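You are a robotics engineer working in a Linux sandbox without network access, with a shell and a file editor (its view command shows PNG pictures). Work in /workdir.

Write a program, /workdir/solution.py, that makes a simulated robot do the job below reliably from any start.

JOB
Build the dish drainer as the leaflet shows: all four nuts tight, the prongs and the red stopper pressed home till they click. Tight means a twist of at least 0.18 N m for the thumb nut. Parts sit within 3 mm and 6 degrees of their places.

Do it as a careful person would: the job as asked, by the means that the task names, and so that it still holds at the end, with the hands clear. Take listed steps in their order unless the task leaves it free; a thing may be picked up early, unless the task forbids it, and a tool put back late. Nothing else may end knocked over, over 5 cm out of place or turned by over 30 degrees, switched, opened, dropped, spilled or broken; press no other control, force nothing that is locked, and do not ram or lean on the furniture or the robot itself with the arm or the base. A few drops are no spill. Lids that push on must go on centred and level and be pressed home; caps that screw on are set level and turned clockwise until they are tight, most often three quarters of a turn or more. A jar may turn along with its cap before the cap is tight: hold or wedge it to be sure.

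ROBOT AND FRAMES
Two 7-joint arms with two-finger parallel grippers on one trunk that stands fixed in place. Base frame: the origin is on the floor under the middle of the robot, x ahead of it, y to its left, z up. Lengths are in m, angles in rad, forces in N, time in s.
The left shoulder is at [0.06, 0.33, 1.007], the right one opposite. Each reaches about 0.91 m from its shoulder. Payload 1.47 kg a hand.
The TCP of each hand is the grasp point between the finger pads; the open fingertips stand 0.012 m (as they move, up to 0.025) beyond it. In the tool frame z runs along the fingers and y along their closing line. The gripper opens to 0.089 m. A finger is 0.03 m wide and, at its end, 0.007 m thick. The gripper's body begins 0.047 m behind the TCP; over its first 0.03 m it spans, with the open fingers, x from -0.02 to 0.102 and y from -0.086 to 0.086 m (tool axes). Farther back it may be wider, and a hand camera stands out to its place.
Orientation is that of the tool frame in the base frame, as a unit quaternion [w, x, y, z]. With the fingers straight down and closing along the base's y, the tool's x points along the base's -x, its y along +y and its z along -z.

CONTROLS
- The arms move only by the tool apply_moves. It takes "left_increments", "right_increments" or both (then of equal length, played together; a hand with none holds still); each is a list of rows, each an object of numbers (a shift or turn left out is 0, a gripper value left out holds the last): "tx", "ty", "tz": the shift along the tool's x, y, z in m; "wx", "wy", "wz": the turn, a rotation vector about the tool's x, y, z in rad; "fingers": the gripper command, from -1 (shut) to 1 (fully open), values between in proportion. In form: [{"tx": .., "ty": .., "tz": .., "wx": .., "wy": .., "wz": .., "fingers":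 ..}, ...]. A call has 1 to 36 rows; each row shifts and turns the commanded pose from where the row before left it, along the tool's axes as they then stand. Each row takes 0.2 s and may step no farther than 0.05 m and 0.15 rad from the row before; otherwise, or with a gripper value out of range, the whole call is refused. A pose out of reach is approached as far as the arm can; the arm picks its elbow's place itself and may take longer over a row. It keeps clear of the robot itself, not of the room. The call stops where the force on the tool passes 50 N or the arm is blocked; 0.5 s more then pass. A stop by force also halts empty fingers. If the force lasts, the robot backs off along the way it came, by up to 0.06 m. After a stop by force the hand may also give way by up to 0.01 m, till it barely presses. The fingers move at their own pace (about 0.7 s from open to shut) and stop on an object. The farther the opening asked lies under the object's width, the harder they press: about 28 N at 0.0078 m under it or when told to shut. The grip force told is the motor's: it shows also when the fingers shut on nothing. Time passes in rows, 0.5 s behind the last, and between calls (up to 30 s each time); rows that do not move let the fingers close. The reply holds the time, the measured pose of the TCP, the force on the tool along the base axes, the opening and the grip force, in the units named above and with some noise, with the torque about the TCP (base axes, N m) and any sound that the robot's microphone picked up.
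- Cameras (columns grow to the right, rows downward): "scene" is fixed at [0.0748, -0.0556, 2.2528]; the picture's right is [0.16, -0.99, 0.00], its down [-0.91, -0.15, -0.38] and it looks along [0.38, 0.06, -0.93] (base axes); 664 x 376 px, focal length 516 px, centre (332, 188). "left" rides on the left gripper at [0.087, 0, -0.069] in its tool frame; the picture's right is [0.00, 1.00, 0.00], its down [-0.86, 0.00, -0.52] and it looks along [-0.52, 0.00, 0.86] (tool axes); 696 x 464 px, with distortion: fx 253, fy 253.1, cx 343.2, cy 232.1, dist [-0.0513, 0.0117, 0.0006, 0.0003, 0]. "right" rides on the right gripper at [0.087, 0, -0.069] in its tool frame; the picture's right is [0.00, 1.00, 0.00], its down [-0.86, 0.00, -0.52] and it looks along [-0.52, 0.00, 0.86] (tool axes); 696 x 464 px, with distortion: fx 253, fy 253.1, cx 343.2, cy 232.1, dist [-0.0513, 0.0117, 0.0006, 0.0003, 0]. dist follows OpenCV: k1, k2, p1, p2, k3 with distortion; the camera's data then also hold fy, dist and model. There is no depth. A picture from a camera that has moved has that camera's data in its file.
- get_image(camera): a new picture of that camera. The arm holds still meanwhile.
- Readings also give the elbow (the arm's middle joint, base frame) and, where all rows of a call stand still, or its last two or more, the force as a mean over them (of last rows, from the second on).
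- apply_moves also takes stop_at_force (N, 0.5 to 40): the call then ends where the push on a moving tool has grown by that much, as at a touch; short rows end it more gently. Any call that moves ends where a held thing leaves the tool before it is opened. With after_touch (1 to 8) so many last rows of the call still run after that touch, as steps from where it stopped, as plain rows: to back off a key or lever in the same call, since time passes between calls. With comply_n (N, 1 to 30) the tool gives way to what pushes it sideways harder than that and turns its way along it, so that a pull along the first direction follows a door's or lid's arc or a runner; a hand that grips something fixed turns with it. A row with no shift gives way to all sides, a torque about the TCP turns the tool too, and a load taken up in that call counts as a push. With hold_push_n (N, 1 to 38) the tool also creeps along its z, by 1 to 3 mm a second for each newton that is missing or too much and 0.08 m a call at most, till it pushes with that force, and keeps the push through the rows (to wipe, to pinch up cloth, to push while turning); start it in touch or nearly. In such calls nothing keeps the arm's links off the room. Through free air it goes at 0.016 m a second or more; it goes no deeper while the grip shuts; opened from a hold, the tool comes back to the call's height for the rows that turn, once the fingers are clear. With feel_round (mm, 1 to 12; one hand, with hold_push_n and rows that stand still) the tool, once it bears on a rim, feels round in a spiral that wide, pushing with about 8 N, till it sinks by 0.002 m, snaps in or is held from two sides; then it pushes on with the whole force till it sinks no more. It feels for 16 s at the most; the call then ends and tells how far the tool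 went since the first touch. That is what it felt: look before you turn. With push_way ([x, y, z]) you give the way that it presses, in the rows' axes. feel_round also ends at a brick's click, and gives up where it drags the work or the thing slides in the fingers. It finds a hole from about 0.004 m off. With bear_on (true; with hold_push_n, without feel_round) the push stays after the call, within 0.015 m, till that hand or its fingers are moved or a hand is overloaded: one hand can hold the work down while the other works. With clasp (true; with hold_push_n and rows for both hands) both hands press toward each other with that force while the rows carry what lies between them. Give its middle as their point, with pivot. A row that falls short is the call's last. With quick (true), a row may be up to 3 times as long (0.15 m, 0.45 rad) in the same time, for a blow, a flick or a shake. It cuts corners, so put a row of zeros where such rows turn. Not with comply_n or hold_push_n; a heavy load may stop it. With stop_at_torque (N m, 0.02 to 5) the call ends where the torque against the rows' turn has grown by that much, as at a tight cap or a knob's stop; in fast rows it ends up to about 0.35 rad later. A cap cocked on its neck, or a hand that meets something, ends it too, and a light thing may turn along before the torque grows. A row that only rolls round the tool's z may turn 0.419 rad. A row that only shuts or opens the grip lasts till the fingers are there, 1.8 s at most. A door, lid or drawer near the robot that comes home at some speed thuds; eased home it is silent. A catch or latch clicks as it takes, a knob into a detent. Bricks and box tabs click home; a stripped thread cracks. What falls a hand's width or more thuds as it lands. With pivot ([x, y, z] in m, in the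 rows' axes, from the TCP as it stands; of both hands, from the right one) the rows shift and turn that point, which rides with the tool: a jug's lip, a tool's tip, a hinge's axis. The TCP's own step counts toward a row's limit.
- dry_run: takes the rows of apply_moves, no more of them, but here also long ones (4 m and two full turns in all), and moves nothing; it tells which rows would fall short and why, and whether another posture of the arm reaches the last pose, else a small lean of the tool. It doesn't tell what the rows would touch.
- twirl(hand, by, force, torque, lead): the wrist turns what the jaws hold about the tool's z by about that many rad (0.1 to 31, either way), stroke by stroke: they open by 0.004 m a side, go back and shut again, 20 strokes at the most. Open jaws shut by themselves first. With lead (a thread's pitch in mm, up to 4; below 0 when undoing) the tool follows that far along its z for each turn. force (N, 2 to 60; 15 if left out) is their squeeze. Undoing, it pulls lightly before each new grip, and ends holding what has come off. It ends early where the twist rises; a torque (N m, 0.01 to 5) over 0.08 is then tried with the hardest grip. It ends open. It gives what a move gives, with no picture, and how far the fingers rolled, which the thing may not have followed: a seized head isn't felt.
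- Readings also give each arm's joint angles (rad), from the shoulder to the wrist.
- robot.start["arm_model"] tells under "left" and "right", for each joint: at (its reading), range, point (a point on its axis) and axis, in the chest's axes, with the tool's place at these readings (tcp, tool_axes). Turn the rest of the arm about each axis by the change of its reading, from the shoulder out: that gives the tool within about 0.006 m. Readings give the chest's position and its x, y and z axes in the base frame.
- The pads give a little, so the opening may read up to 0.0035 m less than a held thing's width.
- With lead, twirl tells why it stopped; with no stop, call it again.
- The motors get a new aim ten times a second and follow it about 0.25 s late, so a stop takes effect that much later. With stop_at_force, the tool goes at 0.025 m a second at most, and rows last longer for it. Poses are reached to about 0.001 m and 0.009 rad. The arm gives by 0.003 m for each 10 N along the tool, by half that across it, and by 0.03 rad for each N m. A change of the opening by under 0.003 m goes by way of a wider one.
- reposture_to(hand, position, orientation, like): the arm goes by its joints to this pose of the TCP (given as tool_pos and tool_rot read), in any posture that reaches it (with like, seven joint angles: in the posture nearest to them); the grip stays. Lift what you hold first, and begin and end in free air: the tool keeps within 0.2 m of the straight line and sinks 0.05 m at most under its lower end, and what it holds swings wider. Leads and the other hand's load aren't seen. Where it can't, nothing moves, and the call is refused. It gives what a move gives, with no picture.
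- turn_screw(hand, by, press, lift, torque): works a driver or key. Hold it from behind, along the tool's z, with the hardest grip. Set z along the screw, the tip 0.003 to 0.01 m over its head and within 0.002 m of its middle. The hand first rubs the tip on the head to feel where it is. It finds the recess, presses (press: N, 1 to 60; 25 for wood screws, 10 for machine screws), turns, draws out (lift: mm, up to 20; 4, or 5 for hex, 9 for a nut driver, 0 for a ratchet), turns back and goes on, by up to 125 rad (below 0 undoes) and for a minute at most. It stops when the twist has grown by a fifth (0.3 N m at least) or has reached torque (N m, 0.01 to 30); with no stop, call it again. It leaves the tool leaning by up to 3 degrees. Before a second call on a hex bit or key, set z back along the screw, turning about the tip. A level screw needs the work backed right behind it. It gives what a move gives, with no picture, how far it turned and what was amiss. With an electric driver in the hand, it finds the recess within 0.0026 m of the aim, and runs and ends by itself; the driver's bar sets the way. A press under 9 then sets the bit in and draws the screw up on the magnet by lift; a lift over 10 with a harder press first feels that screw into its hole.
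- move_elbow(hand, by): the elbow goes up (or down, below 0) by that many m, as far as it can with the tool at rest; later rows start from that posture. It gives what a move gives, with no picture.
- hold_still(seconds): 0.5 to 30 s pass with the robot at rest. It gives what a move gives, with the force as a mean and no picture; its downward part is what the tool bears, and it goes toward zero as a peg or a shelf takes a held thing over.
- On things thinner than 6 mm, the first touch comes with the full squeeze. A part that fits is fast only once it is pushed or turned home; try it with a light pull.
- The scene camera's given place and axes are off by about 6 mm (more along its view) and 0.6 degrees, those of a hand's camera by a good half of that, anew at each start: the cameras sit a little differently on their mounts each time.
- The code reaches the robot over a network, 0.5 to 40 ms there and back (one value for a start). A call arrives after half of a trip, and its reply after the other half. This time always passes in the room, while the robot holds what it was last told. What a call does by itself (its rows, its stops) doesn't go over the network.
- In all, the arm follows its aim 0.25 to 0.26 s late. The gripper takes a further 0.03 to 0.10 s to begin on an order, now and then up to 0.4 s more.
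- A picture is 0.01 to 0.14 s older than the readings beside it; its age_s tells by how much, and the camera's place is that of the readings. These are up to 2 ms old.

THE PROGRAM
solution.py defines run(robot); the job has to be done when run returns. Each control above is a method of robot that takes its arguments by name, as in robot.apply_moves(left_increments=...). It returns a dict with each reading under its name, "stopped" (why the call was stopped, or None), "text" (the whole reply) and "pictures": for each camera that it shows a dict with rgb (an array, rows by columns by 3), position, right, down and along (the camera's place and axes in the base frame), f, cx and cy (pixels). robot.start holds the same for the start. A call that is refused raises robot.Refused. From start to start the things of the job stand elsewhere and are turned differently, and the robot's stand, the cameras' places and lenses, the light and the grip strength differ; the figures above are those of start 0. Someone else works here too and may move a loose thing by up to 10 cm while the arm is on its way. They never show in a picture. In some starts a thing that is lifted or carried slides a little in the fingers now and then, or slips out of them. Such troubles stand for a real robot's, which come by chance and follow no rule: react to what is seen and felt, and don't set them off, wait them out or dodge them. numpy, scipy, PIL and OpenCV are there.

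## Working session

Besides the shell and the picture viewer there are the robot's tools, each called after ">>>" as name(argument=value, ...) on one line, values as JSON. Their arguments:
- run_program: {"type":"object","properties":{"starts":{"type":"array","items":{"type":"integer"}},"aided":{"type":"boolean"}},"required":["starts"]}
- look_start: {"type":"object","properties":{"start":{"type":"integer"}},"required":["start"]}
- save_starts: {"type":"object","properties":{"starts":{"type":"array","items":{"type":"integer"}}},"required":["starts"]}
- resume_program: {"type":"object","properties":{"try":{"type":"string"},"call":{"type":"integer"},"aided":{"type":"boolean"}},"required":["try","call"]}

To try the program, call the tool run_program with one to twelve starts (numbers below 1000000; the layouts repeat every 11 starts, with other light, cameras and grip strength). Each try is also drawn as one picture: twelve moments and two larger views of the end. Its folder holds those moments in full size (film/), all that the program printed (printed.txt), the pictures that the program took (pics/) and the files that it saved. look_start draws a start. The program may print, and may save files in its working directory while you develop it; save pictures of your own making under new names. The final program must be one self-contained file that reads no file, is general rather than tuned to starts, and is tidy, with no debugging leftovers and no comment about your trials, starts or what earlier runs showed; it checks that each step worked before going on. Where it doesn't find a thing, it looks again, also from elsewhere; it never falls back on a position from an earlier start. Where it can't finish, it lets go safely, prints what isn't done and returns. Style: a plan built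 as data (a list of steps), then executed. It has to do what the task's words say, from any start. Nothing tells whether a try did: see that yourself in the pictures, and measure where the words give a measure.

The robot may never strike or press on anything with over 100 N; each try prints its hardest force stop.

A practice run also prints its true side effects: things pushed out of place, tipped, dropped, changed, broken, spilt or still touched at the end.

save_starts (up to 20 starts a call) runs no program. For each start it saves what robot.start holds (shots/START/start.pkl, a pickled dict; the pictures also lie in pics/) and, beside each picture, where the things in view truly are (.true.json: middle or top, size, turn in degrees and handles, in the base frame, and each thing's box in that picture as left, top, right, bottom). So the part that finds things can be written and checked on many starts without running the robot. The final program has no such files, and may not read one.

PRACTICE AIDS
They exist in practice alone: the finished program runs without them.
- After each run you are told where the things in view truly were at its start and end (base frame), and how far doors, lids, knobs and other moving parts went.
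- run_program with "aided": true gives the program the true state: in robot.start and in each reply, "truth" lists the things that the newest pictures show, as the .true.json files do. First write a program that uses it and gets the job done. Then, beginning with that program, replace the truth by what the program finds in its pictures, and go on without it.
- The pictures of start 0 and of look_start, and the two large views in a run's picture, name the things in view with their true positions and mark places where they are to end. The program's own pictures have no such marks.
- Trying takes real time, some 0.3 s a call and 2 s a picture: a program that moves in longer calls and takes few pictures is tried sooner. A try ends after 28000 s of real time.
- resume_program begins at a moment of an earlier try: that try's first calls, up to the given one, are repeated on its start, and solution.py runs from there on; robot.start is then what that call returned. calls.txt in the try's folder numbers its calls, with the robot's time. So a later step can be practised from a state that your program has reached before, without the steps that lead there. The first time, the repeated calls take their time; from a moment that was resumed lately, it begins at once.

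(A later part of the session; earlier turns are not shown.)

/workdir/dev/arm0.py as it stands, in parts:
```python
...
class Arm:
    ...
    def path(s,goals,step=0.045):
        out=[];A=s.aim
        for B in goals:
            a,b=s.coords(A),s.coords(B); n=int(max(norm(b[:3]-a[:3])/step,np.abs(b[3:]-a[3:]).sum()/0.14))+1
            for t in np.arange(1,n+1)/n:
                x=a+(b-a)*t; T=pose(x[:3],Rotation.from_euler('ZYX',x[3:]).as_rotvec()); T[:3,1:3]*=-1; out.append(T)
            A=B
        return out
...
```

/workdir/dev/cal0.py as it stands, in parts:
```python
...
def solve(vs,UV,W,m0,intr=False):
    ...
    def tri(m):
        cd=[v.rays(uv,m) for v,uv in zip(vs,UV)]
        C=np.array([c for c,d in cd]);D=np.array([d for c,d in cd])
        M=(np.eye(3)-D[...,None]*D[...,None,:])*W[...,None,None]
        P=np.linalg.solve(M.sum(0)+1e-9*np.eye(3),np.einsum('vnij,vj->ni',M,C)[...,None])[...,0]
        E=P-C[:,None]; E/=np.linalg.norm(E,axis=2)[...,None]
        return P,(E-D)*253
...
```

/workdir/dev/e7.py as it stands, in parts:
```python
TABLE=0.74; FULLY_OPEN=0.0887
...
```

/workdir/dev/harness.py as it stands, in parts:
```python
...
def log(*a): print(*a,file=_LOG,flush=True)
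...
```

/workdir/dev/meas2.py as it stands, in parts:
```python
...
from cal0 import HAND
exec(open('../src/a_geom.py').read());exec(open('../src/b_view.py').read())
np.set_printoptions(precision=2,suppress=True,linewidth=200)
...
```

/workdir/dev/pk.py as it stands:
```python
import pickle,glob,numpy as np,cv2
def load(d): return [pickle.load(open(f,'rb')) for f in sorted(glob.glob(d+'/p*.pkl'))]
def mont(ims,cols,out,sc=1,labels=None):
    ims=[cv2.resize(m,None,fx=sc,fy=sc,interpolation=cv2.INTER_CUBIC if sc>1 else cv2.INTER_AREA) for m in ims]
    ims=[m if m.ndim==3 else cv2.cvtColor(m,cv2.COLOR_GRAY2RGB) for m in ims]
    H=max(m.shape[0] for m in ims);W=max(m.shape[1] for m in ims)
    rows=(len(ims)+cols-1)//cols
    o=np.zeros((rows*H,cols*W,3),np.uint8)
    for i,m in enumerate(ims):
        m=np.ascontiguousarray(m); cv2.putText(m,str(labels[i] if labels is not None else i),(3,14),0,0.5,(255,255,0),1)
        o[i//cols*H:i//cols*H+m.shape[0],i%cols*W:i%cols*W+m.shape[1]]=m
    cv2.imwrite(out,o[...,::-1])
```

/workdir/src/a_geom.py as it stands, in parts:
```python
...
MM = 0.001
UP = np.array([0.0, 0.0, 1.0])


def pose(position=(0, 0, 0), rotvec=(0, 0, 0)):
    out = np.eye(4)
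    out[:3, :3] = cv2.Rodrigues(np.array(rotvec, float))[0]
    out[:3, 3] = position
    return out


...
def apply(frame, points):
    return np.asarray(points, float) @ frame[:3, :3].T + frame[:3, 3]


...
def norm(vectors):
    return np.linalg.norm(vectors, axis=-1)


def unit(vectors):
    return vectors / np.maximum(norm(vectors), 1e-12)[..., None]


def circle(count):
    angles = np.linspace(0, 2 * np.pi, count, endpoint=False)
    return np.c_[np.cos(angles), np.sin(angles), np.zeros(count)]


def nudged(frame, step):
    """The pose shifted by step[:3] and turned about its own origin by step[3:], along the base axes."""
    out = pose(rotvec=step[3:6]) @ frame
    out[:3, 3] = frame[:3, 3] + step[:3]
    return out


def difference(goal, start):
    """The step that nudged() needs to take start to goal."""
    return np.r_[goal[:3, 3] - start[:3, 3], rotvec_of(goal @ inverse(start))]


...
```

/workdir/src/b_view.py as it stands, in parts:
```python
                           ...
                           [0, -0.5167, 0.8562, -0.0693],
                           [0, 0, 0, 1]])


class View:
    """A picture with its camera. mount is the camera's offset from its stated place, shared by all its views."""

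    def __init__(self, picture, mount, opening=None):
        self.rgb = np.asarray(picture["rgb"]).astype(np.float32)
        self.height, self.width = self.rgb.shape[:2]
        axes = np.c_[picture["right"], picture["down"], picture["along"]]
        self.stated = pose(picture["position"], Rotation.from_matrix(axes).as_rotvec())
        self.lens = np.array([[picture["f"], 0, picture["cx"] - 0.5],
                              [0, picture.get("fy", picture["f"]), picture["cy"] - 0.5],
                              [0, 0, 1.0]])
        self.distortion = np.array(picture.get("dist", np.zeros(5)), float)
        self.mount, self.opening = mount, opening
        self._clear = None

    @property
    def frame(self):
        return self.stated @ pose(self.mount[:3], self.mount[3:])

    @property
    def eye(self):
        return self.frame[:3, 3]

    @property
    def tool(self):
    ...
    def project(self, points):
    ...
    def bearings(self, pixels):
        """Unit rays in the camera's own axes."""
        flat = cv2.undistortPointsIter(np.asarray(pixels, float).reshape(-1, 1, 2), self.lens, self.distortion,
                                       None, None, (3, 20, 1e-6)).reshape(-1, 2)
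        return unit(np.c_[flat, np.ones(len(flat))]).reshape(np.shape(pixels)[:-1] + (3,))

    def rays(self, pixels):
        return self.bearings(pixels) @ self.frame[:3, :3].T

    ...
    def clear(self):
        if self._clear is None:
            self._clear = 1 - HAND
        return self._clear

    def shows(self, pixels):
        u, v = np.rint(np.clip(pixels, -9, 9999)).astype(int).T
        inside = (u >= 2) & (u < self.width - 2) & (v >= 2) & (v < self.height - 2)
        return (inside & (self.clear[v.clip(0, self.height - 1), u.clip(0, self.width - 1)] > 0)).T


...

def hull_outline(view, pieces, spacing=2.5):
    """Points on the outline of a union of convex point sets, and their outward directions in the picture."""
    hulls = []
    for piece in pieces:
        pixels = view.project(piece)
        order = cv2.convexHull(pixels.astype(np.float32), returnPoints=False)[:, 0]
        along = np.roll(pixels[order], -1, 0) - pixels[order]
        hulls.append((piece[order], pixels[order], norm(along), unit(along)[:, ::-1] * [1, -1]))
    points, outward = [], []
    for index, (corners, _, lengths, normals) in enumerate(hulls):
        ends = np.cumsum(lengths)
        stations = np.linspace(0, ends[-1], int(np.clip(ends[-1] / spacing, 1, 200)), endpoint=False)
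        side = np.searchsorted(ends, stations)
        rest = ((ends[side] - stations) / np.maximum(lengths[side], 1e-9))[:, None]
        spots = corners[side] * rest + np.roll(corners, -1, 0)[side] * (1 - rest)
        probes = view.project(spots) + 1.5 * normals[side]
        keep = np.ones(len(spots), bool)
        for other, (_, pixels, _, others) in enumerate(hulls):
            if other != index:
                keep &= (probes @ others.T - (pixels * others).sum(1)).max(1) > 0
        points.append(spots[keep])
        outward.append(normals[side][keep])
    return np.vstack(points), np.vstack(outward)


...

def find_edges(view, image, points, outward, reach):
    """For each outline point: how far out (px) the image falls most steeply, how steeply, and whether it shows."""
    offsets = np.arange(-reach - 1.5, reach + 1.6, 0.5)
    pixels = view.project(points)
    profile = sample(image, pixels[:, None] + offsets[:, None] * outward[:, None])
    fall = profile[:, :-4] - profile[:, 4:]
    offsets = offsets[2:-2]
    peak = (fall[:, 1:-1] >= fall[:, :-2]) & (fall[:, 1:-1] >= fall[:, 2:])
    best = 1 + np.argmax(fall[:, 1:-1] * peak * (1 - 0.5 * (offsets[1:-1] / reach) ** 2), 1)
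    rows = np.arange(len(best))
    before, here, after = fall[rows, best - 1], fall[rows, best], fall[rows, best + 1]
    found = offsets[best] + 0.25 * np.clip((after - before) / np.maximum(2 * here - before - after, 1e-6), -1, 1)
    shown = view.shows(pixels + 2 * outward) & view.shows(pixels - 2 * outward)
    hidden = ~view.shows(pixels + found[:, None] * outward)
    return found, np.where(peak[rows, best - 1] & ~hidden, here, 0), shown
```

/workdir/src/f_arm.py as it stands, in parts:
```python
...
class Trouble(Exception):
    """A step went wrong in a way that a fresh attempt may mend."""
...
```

View /workdir/tmp/m.png

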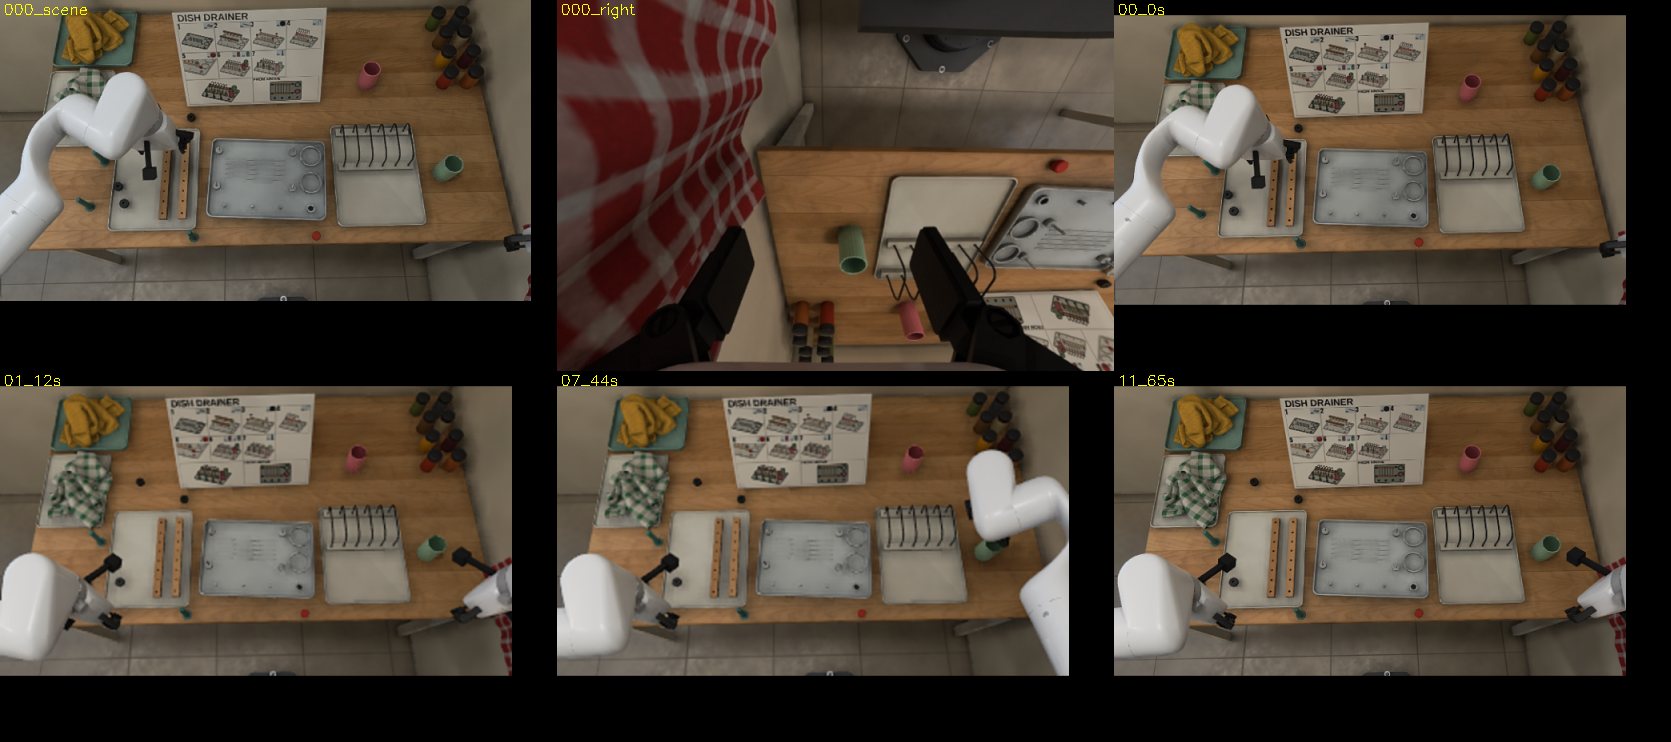

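```bash
cd /workdir && python - <<'E'
s=open('src/a_geom.py').read()
s=s.replace('UP = np.array([0.0, 0.0, 1.0])\n','UP = np.array([0.0, 0.0, 1.0])\nTABLE = 0.74\n')
s=s.replace('''def nudged(''','''def box(xs, ys, zs):
    return np.array([(x, y, z) for x in xs for y in ys for z in zs], float)


def nudged(''')
s+='''# ---------------------------------------------------------------------------- the gripper's shape

FULLY_OPEN = 88.7 * MM
FINGER_HALF_WIDTH = 15.5 * MM


def fingertip(opening):
    """How far the fingertips stand beyond the TCP: they swing on links 55 mm long."""
    return np.sqrt(0.055 ** 2 - (opening / 2 - 0.0089) ** 2) - 0.0297


def finger_blocks(opening):
    """The corners of the fingers and of their links, in tool axes."""
    inner, tip, wide = opening / 2, fingertip(opening), (-FINGER_HALF_WIDTH, FINGER_HALF_WIDTH)
    end = box(wide, (inner, inner + 0.007), [tip])
    root = box(wide, (inner, inner + 0.014), [tip - 0.037])
    knuckle = box(wide, (inner, inner + 0.036), [tip - 0.056])
    hinge = box(wide, (0.008, 0.075), [-0.06])
    return [np.vstack(faces) * [1, side, 1] for faces in ((end, root), (root, knuckle), (knuckle, hinge))
            for side in (1, -1)]


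'''
open('src/a_geom.py','w').write(s)
s=open('src/b_view.py').read()
a=s.index('class View'); b=s.index('    @property\n    def eye')
s=s[:a]+'''WOOD = np.array([150.0, 105.0, 65.0], np.float32)


class Camera:
    """What is learnt about a hand camera: its offset from its stated place, and its colour balance."""

    def __init__(self):
        self.mount = np.eye(4)
        self.balance = np.ones(3, np.float32)


class View:
    """A picture from a hand camera."""

    def __init__(self, picture, camera, opening):
        self.raw = np.asarray(picture["rgb"])
        self.height, self.width = self.raw.shape[:2]
        axes = np.c_[picture["right"], picture["down"], picture["along"]]
        self.stated = pose(picture["position"], Rotation.from_matrix(axes).as_rotvec())
        self.lens = np.array([[picture["f"], 0, picture["cx"] - 0.5],
                              [0, picture.get("fy", picture["f"]), picture["cy"] - 0.5],
                              [0, 0, 1.0]])
        self.distortion = np.array(picture.get("dist", np.zeros(5)), float)
        self.camera = camera
        self.clear = self.uncovered([apply(self.tool, block) for block in finger_blocks(opening)], 8)
        self.clear[int(self.project(apply(self.tool, [0.022, 0, -0.047]))[1]):] = 0

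    @property
    def rgb(self):
        return self.raw * self.camera.balance

    @property
    def frame(self):
        return self.stated @ self.camera.mount

'''+s[b:]
s=s.replace('[0, 0, 0, 1]])\n\n\nWOOD','[0, 0, 0, 1]])\nWOOD')
a=s.index('    def rays'); b=s.index('    def shows')
s=s[:a]+'''    def uncovered(self, pieces, margin):
        """A mask of the pixels that lie more than margin away from all these convex pieces."""
        mask = np.ones((self.height, self.width), np.uint8)
        for piece in pieces:
            hull = cv2.convexHull(np.clip(self.project(piece), -9999, 9999).round().astype(np.int32))
            cv2.fillConvexPoly(mask, hull, 0)
            cv2.polylines(mask, [hull], True, 0, 2 * margin)
        return mask

'''+s[b:]
a=s.index('    def shows'); b=s.index('def hull_outline')
s=s[:a].rstrip()+'''


class Grid:
    """Square cells over the table; a map on it has x along its columns and y along its rows."""

    def __init__(self, low, high, cell):
        self.low, self.cell = np.array(low[:2], float), cell
        self.size = 4 * np.ceil((np.array(high[:2]) - self.low) / (4 * cell)).astype(int)
        self.shape = tuple(self.size[::-1])

    def cells(self, points):
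        return np.rint((np.asarray(points)[..., :2] - self.low) / self.cell).astype(np.int32)

    def points(self, cells, z):
        flat = self.low + self.cell * np.asarray(cells, float)
        return np.concatenate([flat, np.full(flat.shape[:-1] + (1,), z)], -1)

    def read(self, layer, points):
        cells = np.clip(self.cells(points), 0, self.size - 1)
        return layer[cells[..., 1], cells[..., 0]]

    def overhead(self, view, image, z, slant=1.5):
        """The image laid flat on the plane at height z, and a mask of where the view shows that plane."""
        points = self.points(np.dstack(np.meshgrid(*(np.arange(1.5, count, 4) for count in self.size))), z)
        pixels = view.project(points)
        spare = slant * (view.eye[2] - z) - norm(points[..., :2] - view.eye[:2])
        u, v, spare = cv2.split(cv2.resize(np.dstack([pixels, spare]).astype(np.float32), None, fx=4, fy=4))
        shown = cv2.remap(view.clear, u, v, cv2.INTER_NEAREST) & (spare > 0)
        return cv2.remap(image, u, v, cv2.INTER_LINEAR, borderMode=cv2.BORDER_REPLICATE), shown


def sample(image, pixels, order=1):
    return map_coordinates(image, [pixels[..., 1], pixels[..., 0]], order=order)


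'''+s[b:]
a=s.index('def find_edges')
s=s[:a]+'''def find_edges(image, clear, pixels, outward, reach):
    """For each outline point: how far out (px) the image falls most steeply, how steeply, and whether it shows."""
    offsets = np.arange(-reach - 1.5, reach + 1.6, 0.5)
    probes = pixels[:, None] + offsets[:, None] * outward[:, None]
    profile, shown = sample(image, probes), sample(clear, probes, 0) > 0
    shown, offsets = shown[:, :-4] & shown[:, 4:], offsets[2:-2]
    fall = (profile[:, :-4] - profile[:, 4:]) * shown
    peak = (fall[:, 1:-1] >= fall[:, :-2]) & (fall[:, 1:-1] >= fall[:, 2:]) & shown[:, :-2] & shown[:, 2:]
    best = 1 + np.argmax(fall[:, 1:-1] * peak * (1 - 0.5 * (offsets[1:-1] / reach) ** 2), 1)
    rows = np.arange(len(best))
    before, here, after = fall[rows, best - 1], fall[rows, best], fall[rows, best + 1]
    found = offsets[best] + 0.25 * np.clip((after - before) / np.maximum(2 * here - before - after, 1e-6), -1, 1)
    return found, np.where(peak[rows, best - 1], here, 0), shown[:, len(offsets) // 2]


'''
open('src/b_view.py','w').write(s)
E
cat > src/c_calib.py <<'E'
# ---------------------------------------------------------------------------- calibrating a hand camera

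WORK_AREA = ((0.12, -0.8), (1.1, 0.8))


def balance_colours(camera, views):
    """Scales the colours so that the table top looks the same in any light."""
    grid, samples = Grid(*WORK_AREA, 6 * MM), []
    for view in views:
        colours, shown = grid.overhead(view, view.raw, TABLE, 1.0)
        samples.append(colours[shown > 0].astype(np.float32) + 1)
    samples = np.vstack(samples)
    warmth = np.log(samples[:, 0] / samples[:, 2])
    typical = np.percentile(warmth, 85)
    for _ in range(5):
        wooden = np.abs(warmth - typical) < 0.15
        typical = np.median(warmth[wooden])
    camera.balance = WOOD / np.median(samples[wooden], 0)


def match_patch(patch, window):
    """Where the patch lies in the window, counted from the middle, or None if that isn't clear."""
    scores = cv2.matchTemplate(window, patch, cv2.TM_CCOEFF_NORMED)
    _, best, _, (u, v) = cv2.minMaxLoc(scores)
    if best < 0.8 or min(u, v) == 0 or max(u, v) == len(scores) - 1:
        return None
    near = scores[v - 1:v + 2, u - 1:u + 2].astype(float)
    mixed = (near[2, 2] + near[0, 0] - near[0, 2] - near[2, 0]) / 4
    bend = np.array([[near[1] @ [1, -2, 1], mixed], [mixed, near[:, 1] @ [1, -2, 1]]])
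    if np.linalg.eigvalsh(bend)[1] > -0.02:
        return None
    slope = [near[1] @ [-0.5, 0, 0.5], near[:, 1] @ [-0.5, 0, 0.5]]
    return np.array([u, v]) - len(scores) // 2 - np.linalg.solve(bend, slope)


def track_marks(views, search, half=10):
    """Finds marks on the table that show in three views or more: their bearings, and which view shows which."""
    grid, flats, span = Grid(*WORK_AREA, 1 * MM), [], half + search
    for view in views:
        grey, shown = grid.overhead(view, np.log(view.rgb.mean(2) + 10), TABLE, 1.3)
        flats.append((cv2.GaussianBlur(grey, (0, 0), 1.0) - cv2.GaussianBlur(grey, (0, 0), 5.0),
                      cv2.erode(shown, np.ones((2 * half + 9,) * 2, np.uint8))))
    unused = np.pad(np.ones(np.subtract(grid.shape, 4 * span), np.uint8), 2 * span)
    tracks = []
    for flat, shown in flats:
        corners = cv2.goodFeaturesToTrack(flat, 200, 0.001, 10, mask=shown & unused, blockSize=11)
        for u, v in [] if corners is None else corners.reshape(-1, 2).astype(int).tolist():
            cv2.circle(unused, (u, v), 8, 0, -1)
            patch, track = flat[v - half:v + half + 1, u - half:u + half + 1], []
            for other, there in flats:
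                window = other[v - span:v + span + 1, u - span:u + span + 1]
                offset = match_patch(patch, window) if there[v, u] else None
                track.append((u, v, 0) if offset is None else (u + offset[0], v + offset[1], 1))
            tracks.append(track)
    tracks = np.array(tracks).reshape(-1, len(views), 3)
    tracks = tracks[tracks[..., 2].sum(1) >= 3].transpose(1, 0, 2)
    if tracks.shape[1] < 20:
        raise Trouble("too little of the table shows in the pictures")
    pixels = [view.project(grid.points(track[:, :2], TABLE)) * track[:, 2:] for view, track in zip(views, tracks)]
    return np.array([view.bearings(spots) for view, spots in zip(views, pixels)]), tracks[..., 2] > 0


def calibrate(camera, views):
    """Finds the camera's true place on its mount: the one at which the rays to each mark meet."""
    spread = np.array([4 * MM] * 3 + [0.007] * 3)

    def misses(offset, bearings, seen):
        frames = np.array([view.stated for view in views]) @ pose(*np.split(offset * spread, 2))
        eyes, rays = frames[:, :3, 3], bearings @ frames[:, :3, :3].transpose(0, 2, 1)
        across = (np.eye(3) - rays[..., None] * rays[..., None, :]) * seen[..., None, None]
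        marks = np.linalg.solve(across.sum(0) + 1e-9 * np.eye(3),
                                np.einsum("vnij,vj->ni", across, eyes)[..., None])[..., 0]
        return np.r_[(unit(marks - eyes[:, None]) - rays)[seen].ravel() / 0.001, offset]

    offset = np.zeros(6)
    for search in (16, 8):
        offset = least_squares(misses, offset, args=track_marks(views, search), loss="cauchy", max_nfev=30).x
        camera.mount = pose(*np.split(offset * spread, 2))


E
cat > dev/env.py <<'E'
import glob,json,os,sys,time,pickle
sys.path.insert(0,'/workdir/dev')
from pk import mont
for _f in sorted(glob.glob('/workdir/src/*.py')): exec(compile(open(_f).read(),_f,'exec'))
np.set_printoptions(precision=2,suppress=True,linewidth=200)
def picture(f):
    p=json.load(open(f[:-4]+'.json')); p['rgb']=cv2.imread(f)[...,::-1].copy(); return p
def survey_views(st,cams=None):
    if cams is None:
        cams={}
        for h in('left','right'):
            c=Camera(); c.mount,c.balance=pickle.load(open('/workdir/dev/cal9.pkl','rb'))[st,h]; cams[h]=c
    return {h:[View(picture(f),cams[h],0.0887) for f in sorted(glob.glob(f'/workdir/runs/009_start{st}/pics/*_{h}.png'))[1:]] for h in cams}
E
cat runs/009_start110/pics/004_left.json | head -c 600; cat > dev/t1.py <<'E'
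from env import *
out={}
for st in range(110,121):
    cams={h:Camera() for h in('left','right')}; V=survey_views(st,cams)
    for h in cams:
        t=time.time(); c=cams[h]; balance_colours(c,V[h][:4]); calibrate(c,V[h][4:]); m1=c.mount; c.mount=np.eye(4); calibrate(c,V[h])
        print(st,h[0],WOOD/c.balance,difference(c.mount,np.eye(4))*1000,'low-all',difference(m1,c.mount)*1000,round(time.time()-t))
        out[st,h]=c.mount,c.balance
pickle.dump(out,open('/workdir/dev/cal9.pkl','wb'))
E
python dev/t1.py
```

```text
110 l [192. 147.  91.] [ 1.06  1.19 -5.05  0.13 -5.19 -0.04] low-all [-0.1   0.48 -0.5   3.03  3.22 -7.11] 8cat: runs/009_start110/pics/004_left.json: No such file or directory
Traceback (most recent call last):
  File "/workdir/dev/t1.py", line 6, in <module>
    t=time.time(); c=cams[h]; balance_colours(c,V[h][:4]); calibrate(c,V[h][4:]); m1=c.mount; c.mount=np.eye(4); calibrate(c,V[h])
                                                           ~~~~~~~~~^^^^^^^^^^^^
  File "/workdir/src/c_calib.py", line 77, in calibrate
    offset = least_squares(misses, offset, args=track_marks(views, search), loss="cauchy", max_nfev=30).x
                                                ~~~~~~~~~~~^^^^^^^^^^^^^^^
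  File "/workdir/src/c_calib.py", line 58, in track_marks
    raise Trouble("too little of the table shows in the pictures")
env.Trouble: too little of the table shows in the pictures
```

```bash
cd /workdir && cat > dev/t1.py <<'E'
from env import *
out={}
def tablez(views):
    b,seen=track_marks(views,6)
    frames=np.array([v.frame for v in views]); eyes,rays=frames[:,:3,3],b@frames[:,:3,:3].transpose(0,2,1)
    across=(np.eye(3)-rays[...,None]*rays[...,None,:])*seen[...,None,None]
    m=np.linalg.solve(across.sum(0)+1e-9*np.eye(3),np.einsum("vnij,vj->ni",across,eyes)[...,None])[...,0]
    e=norm(unit(m-eyes[:,None])-rays)[seen]*253
    k=abs(m[:,2]-0.74)<0.003
    return seen.sum(1),np.median(e).round(2),k.sum(),np.median(m[k,2]*1000).round(1)
for st in range(110,121):
    cams={h:Camera() for h in('left','right')}; V=survey_views(st,cams)
    for h in cams:
        t=time.time(); c=cams[h]; balance_colours(c,V[h][:4]); calibrate(c,V[h][:4]); m1=c.mount; calibrate(c,V[h])
        print(st,h[0],WOOD/c.balance,(difference(c.mount,np.eye(4))*1000).round(1),'hi-all',(difference(m1,c.mount)*1000).round(1),*tablez(V[h]))
        out[st,h]=c.mount,c.balance
pickle.dump(out,open('/workdir/dev/cal9.pkl','wb'))
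E
python dev/t1.py
```

```text
110 l [192. 147.  91.] [ 1.   1.2 -5.1  0.1 -5.1 -0. ] hi-all [ 0.3  0.4 -0.5  1.  -0.9 -0.6] [54 42 36 78 79 62 73 88] 0.28 51 739.9Traceback (most recent call last):
  File "/workdir/dev/t1.py", line 14, in <module>
    t=time.time(); c=cams[h]; balance_colours(c,V[h][:4]); calibrate(c,V[h][:4]); m1=c.mount; calibrate(c,V[h])
                                                           ~~~~~~~~~^^^^^^^^^^^^
  File "/workdir/src/c_calib.py", line 77, in calibrate
    offset = least_squares(misses, offset, args=track_marks(views, search), loss="cauchy", max_nfev=30).x
                                                ~~~~~~~~~~~^^^^^^^^^^^^^^^
  File "/workdir/src/c_calib.py", line 58, in track_marks
    raise Trouble("too little of the table shows in the pictures")
env.Trouble: too little of the table shows in the pictures
```

```bash
cd /workdir && cat > dev/t2.py <<'E'
from env import *
cams={h:Camera() for h in('left','right')}; V=survey_views(110,cams)
ims=[]
for h in cams:
    balance_colours(cams[h],V[h][:4]); print(WOOD/cams[h].balance)
    for v in V[h]:
        m=v.raw.copy(); m[cv2.morphologyEx(v.clear,cv2.MORPH_GRADIENT,np.ones((3,3)))>0]=(0,255,255); ims.append(m)
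mont(ims,4,'tmp/m.png',0.62)
E
python dev/t2.py
```

```text
[192. 147.  91.]
[174. 122.  74.]
```

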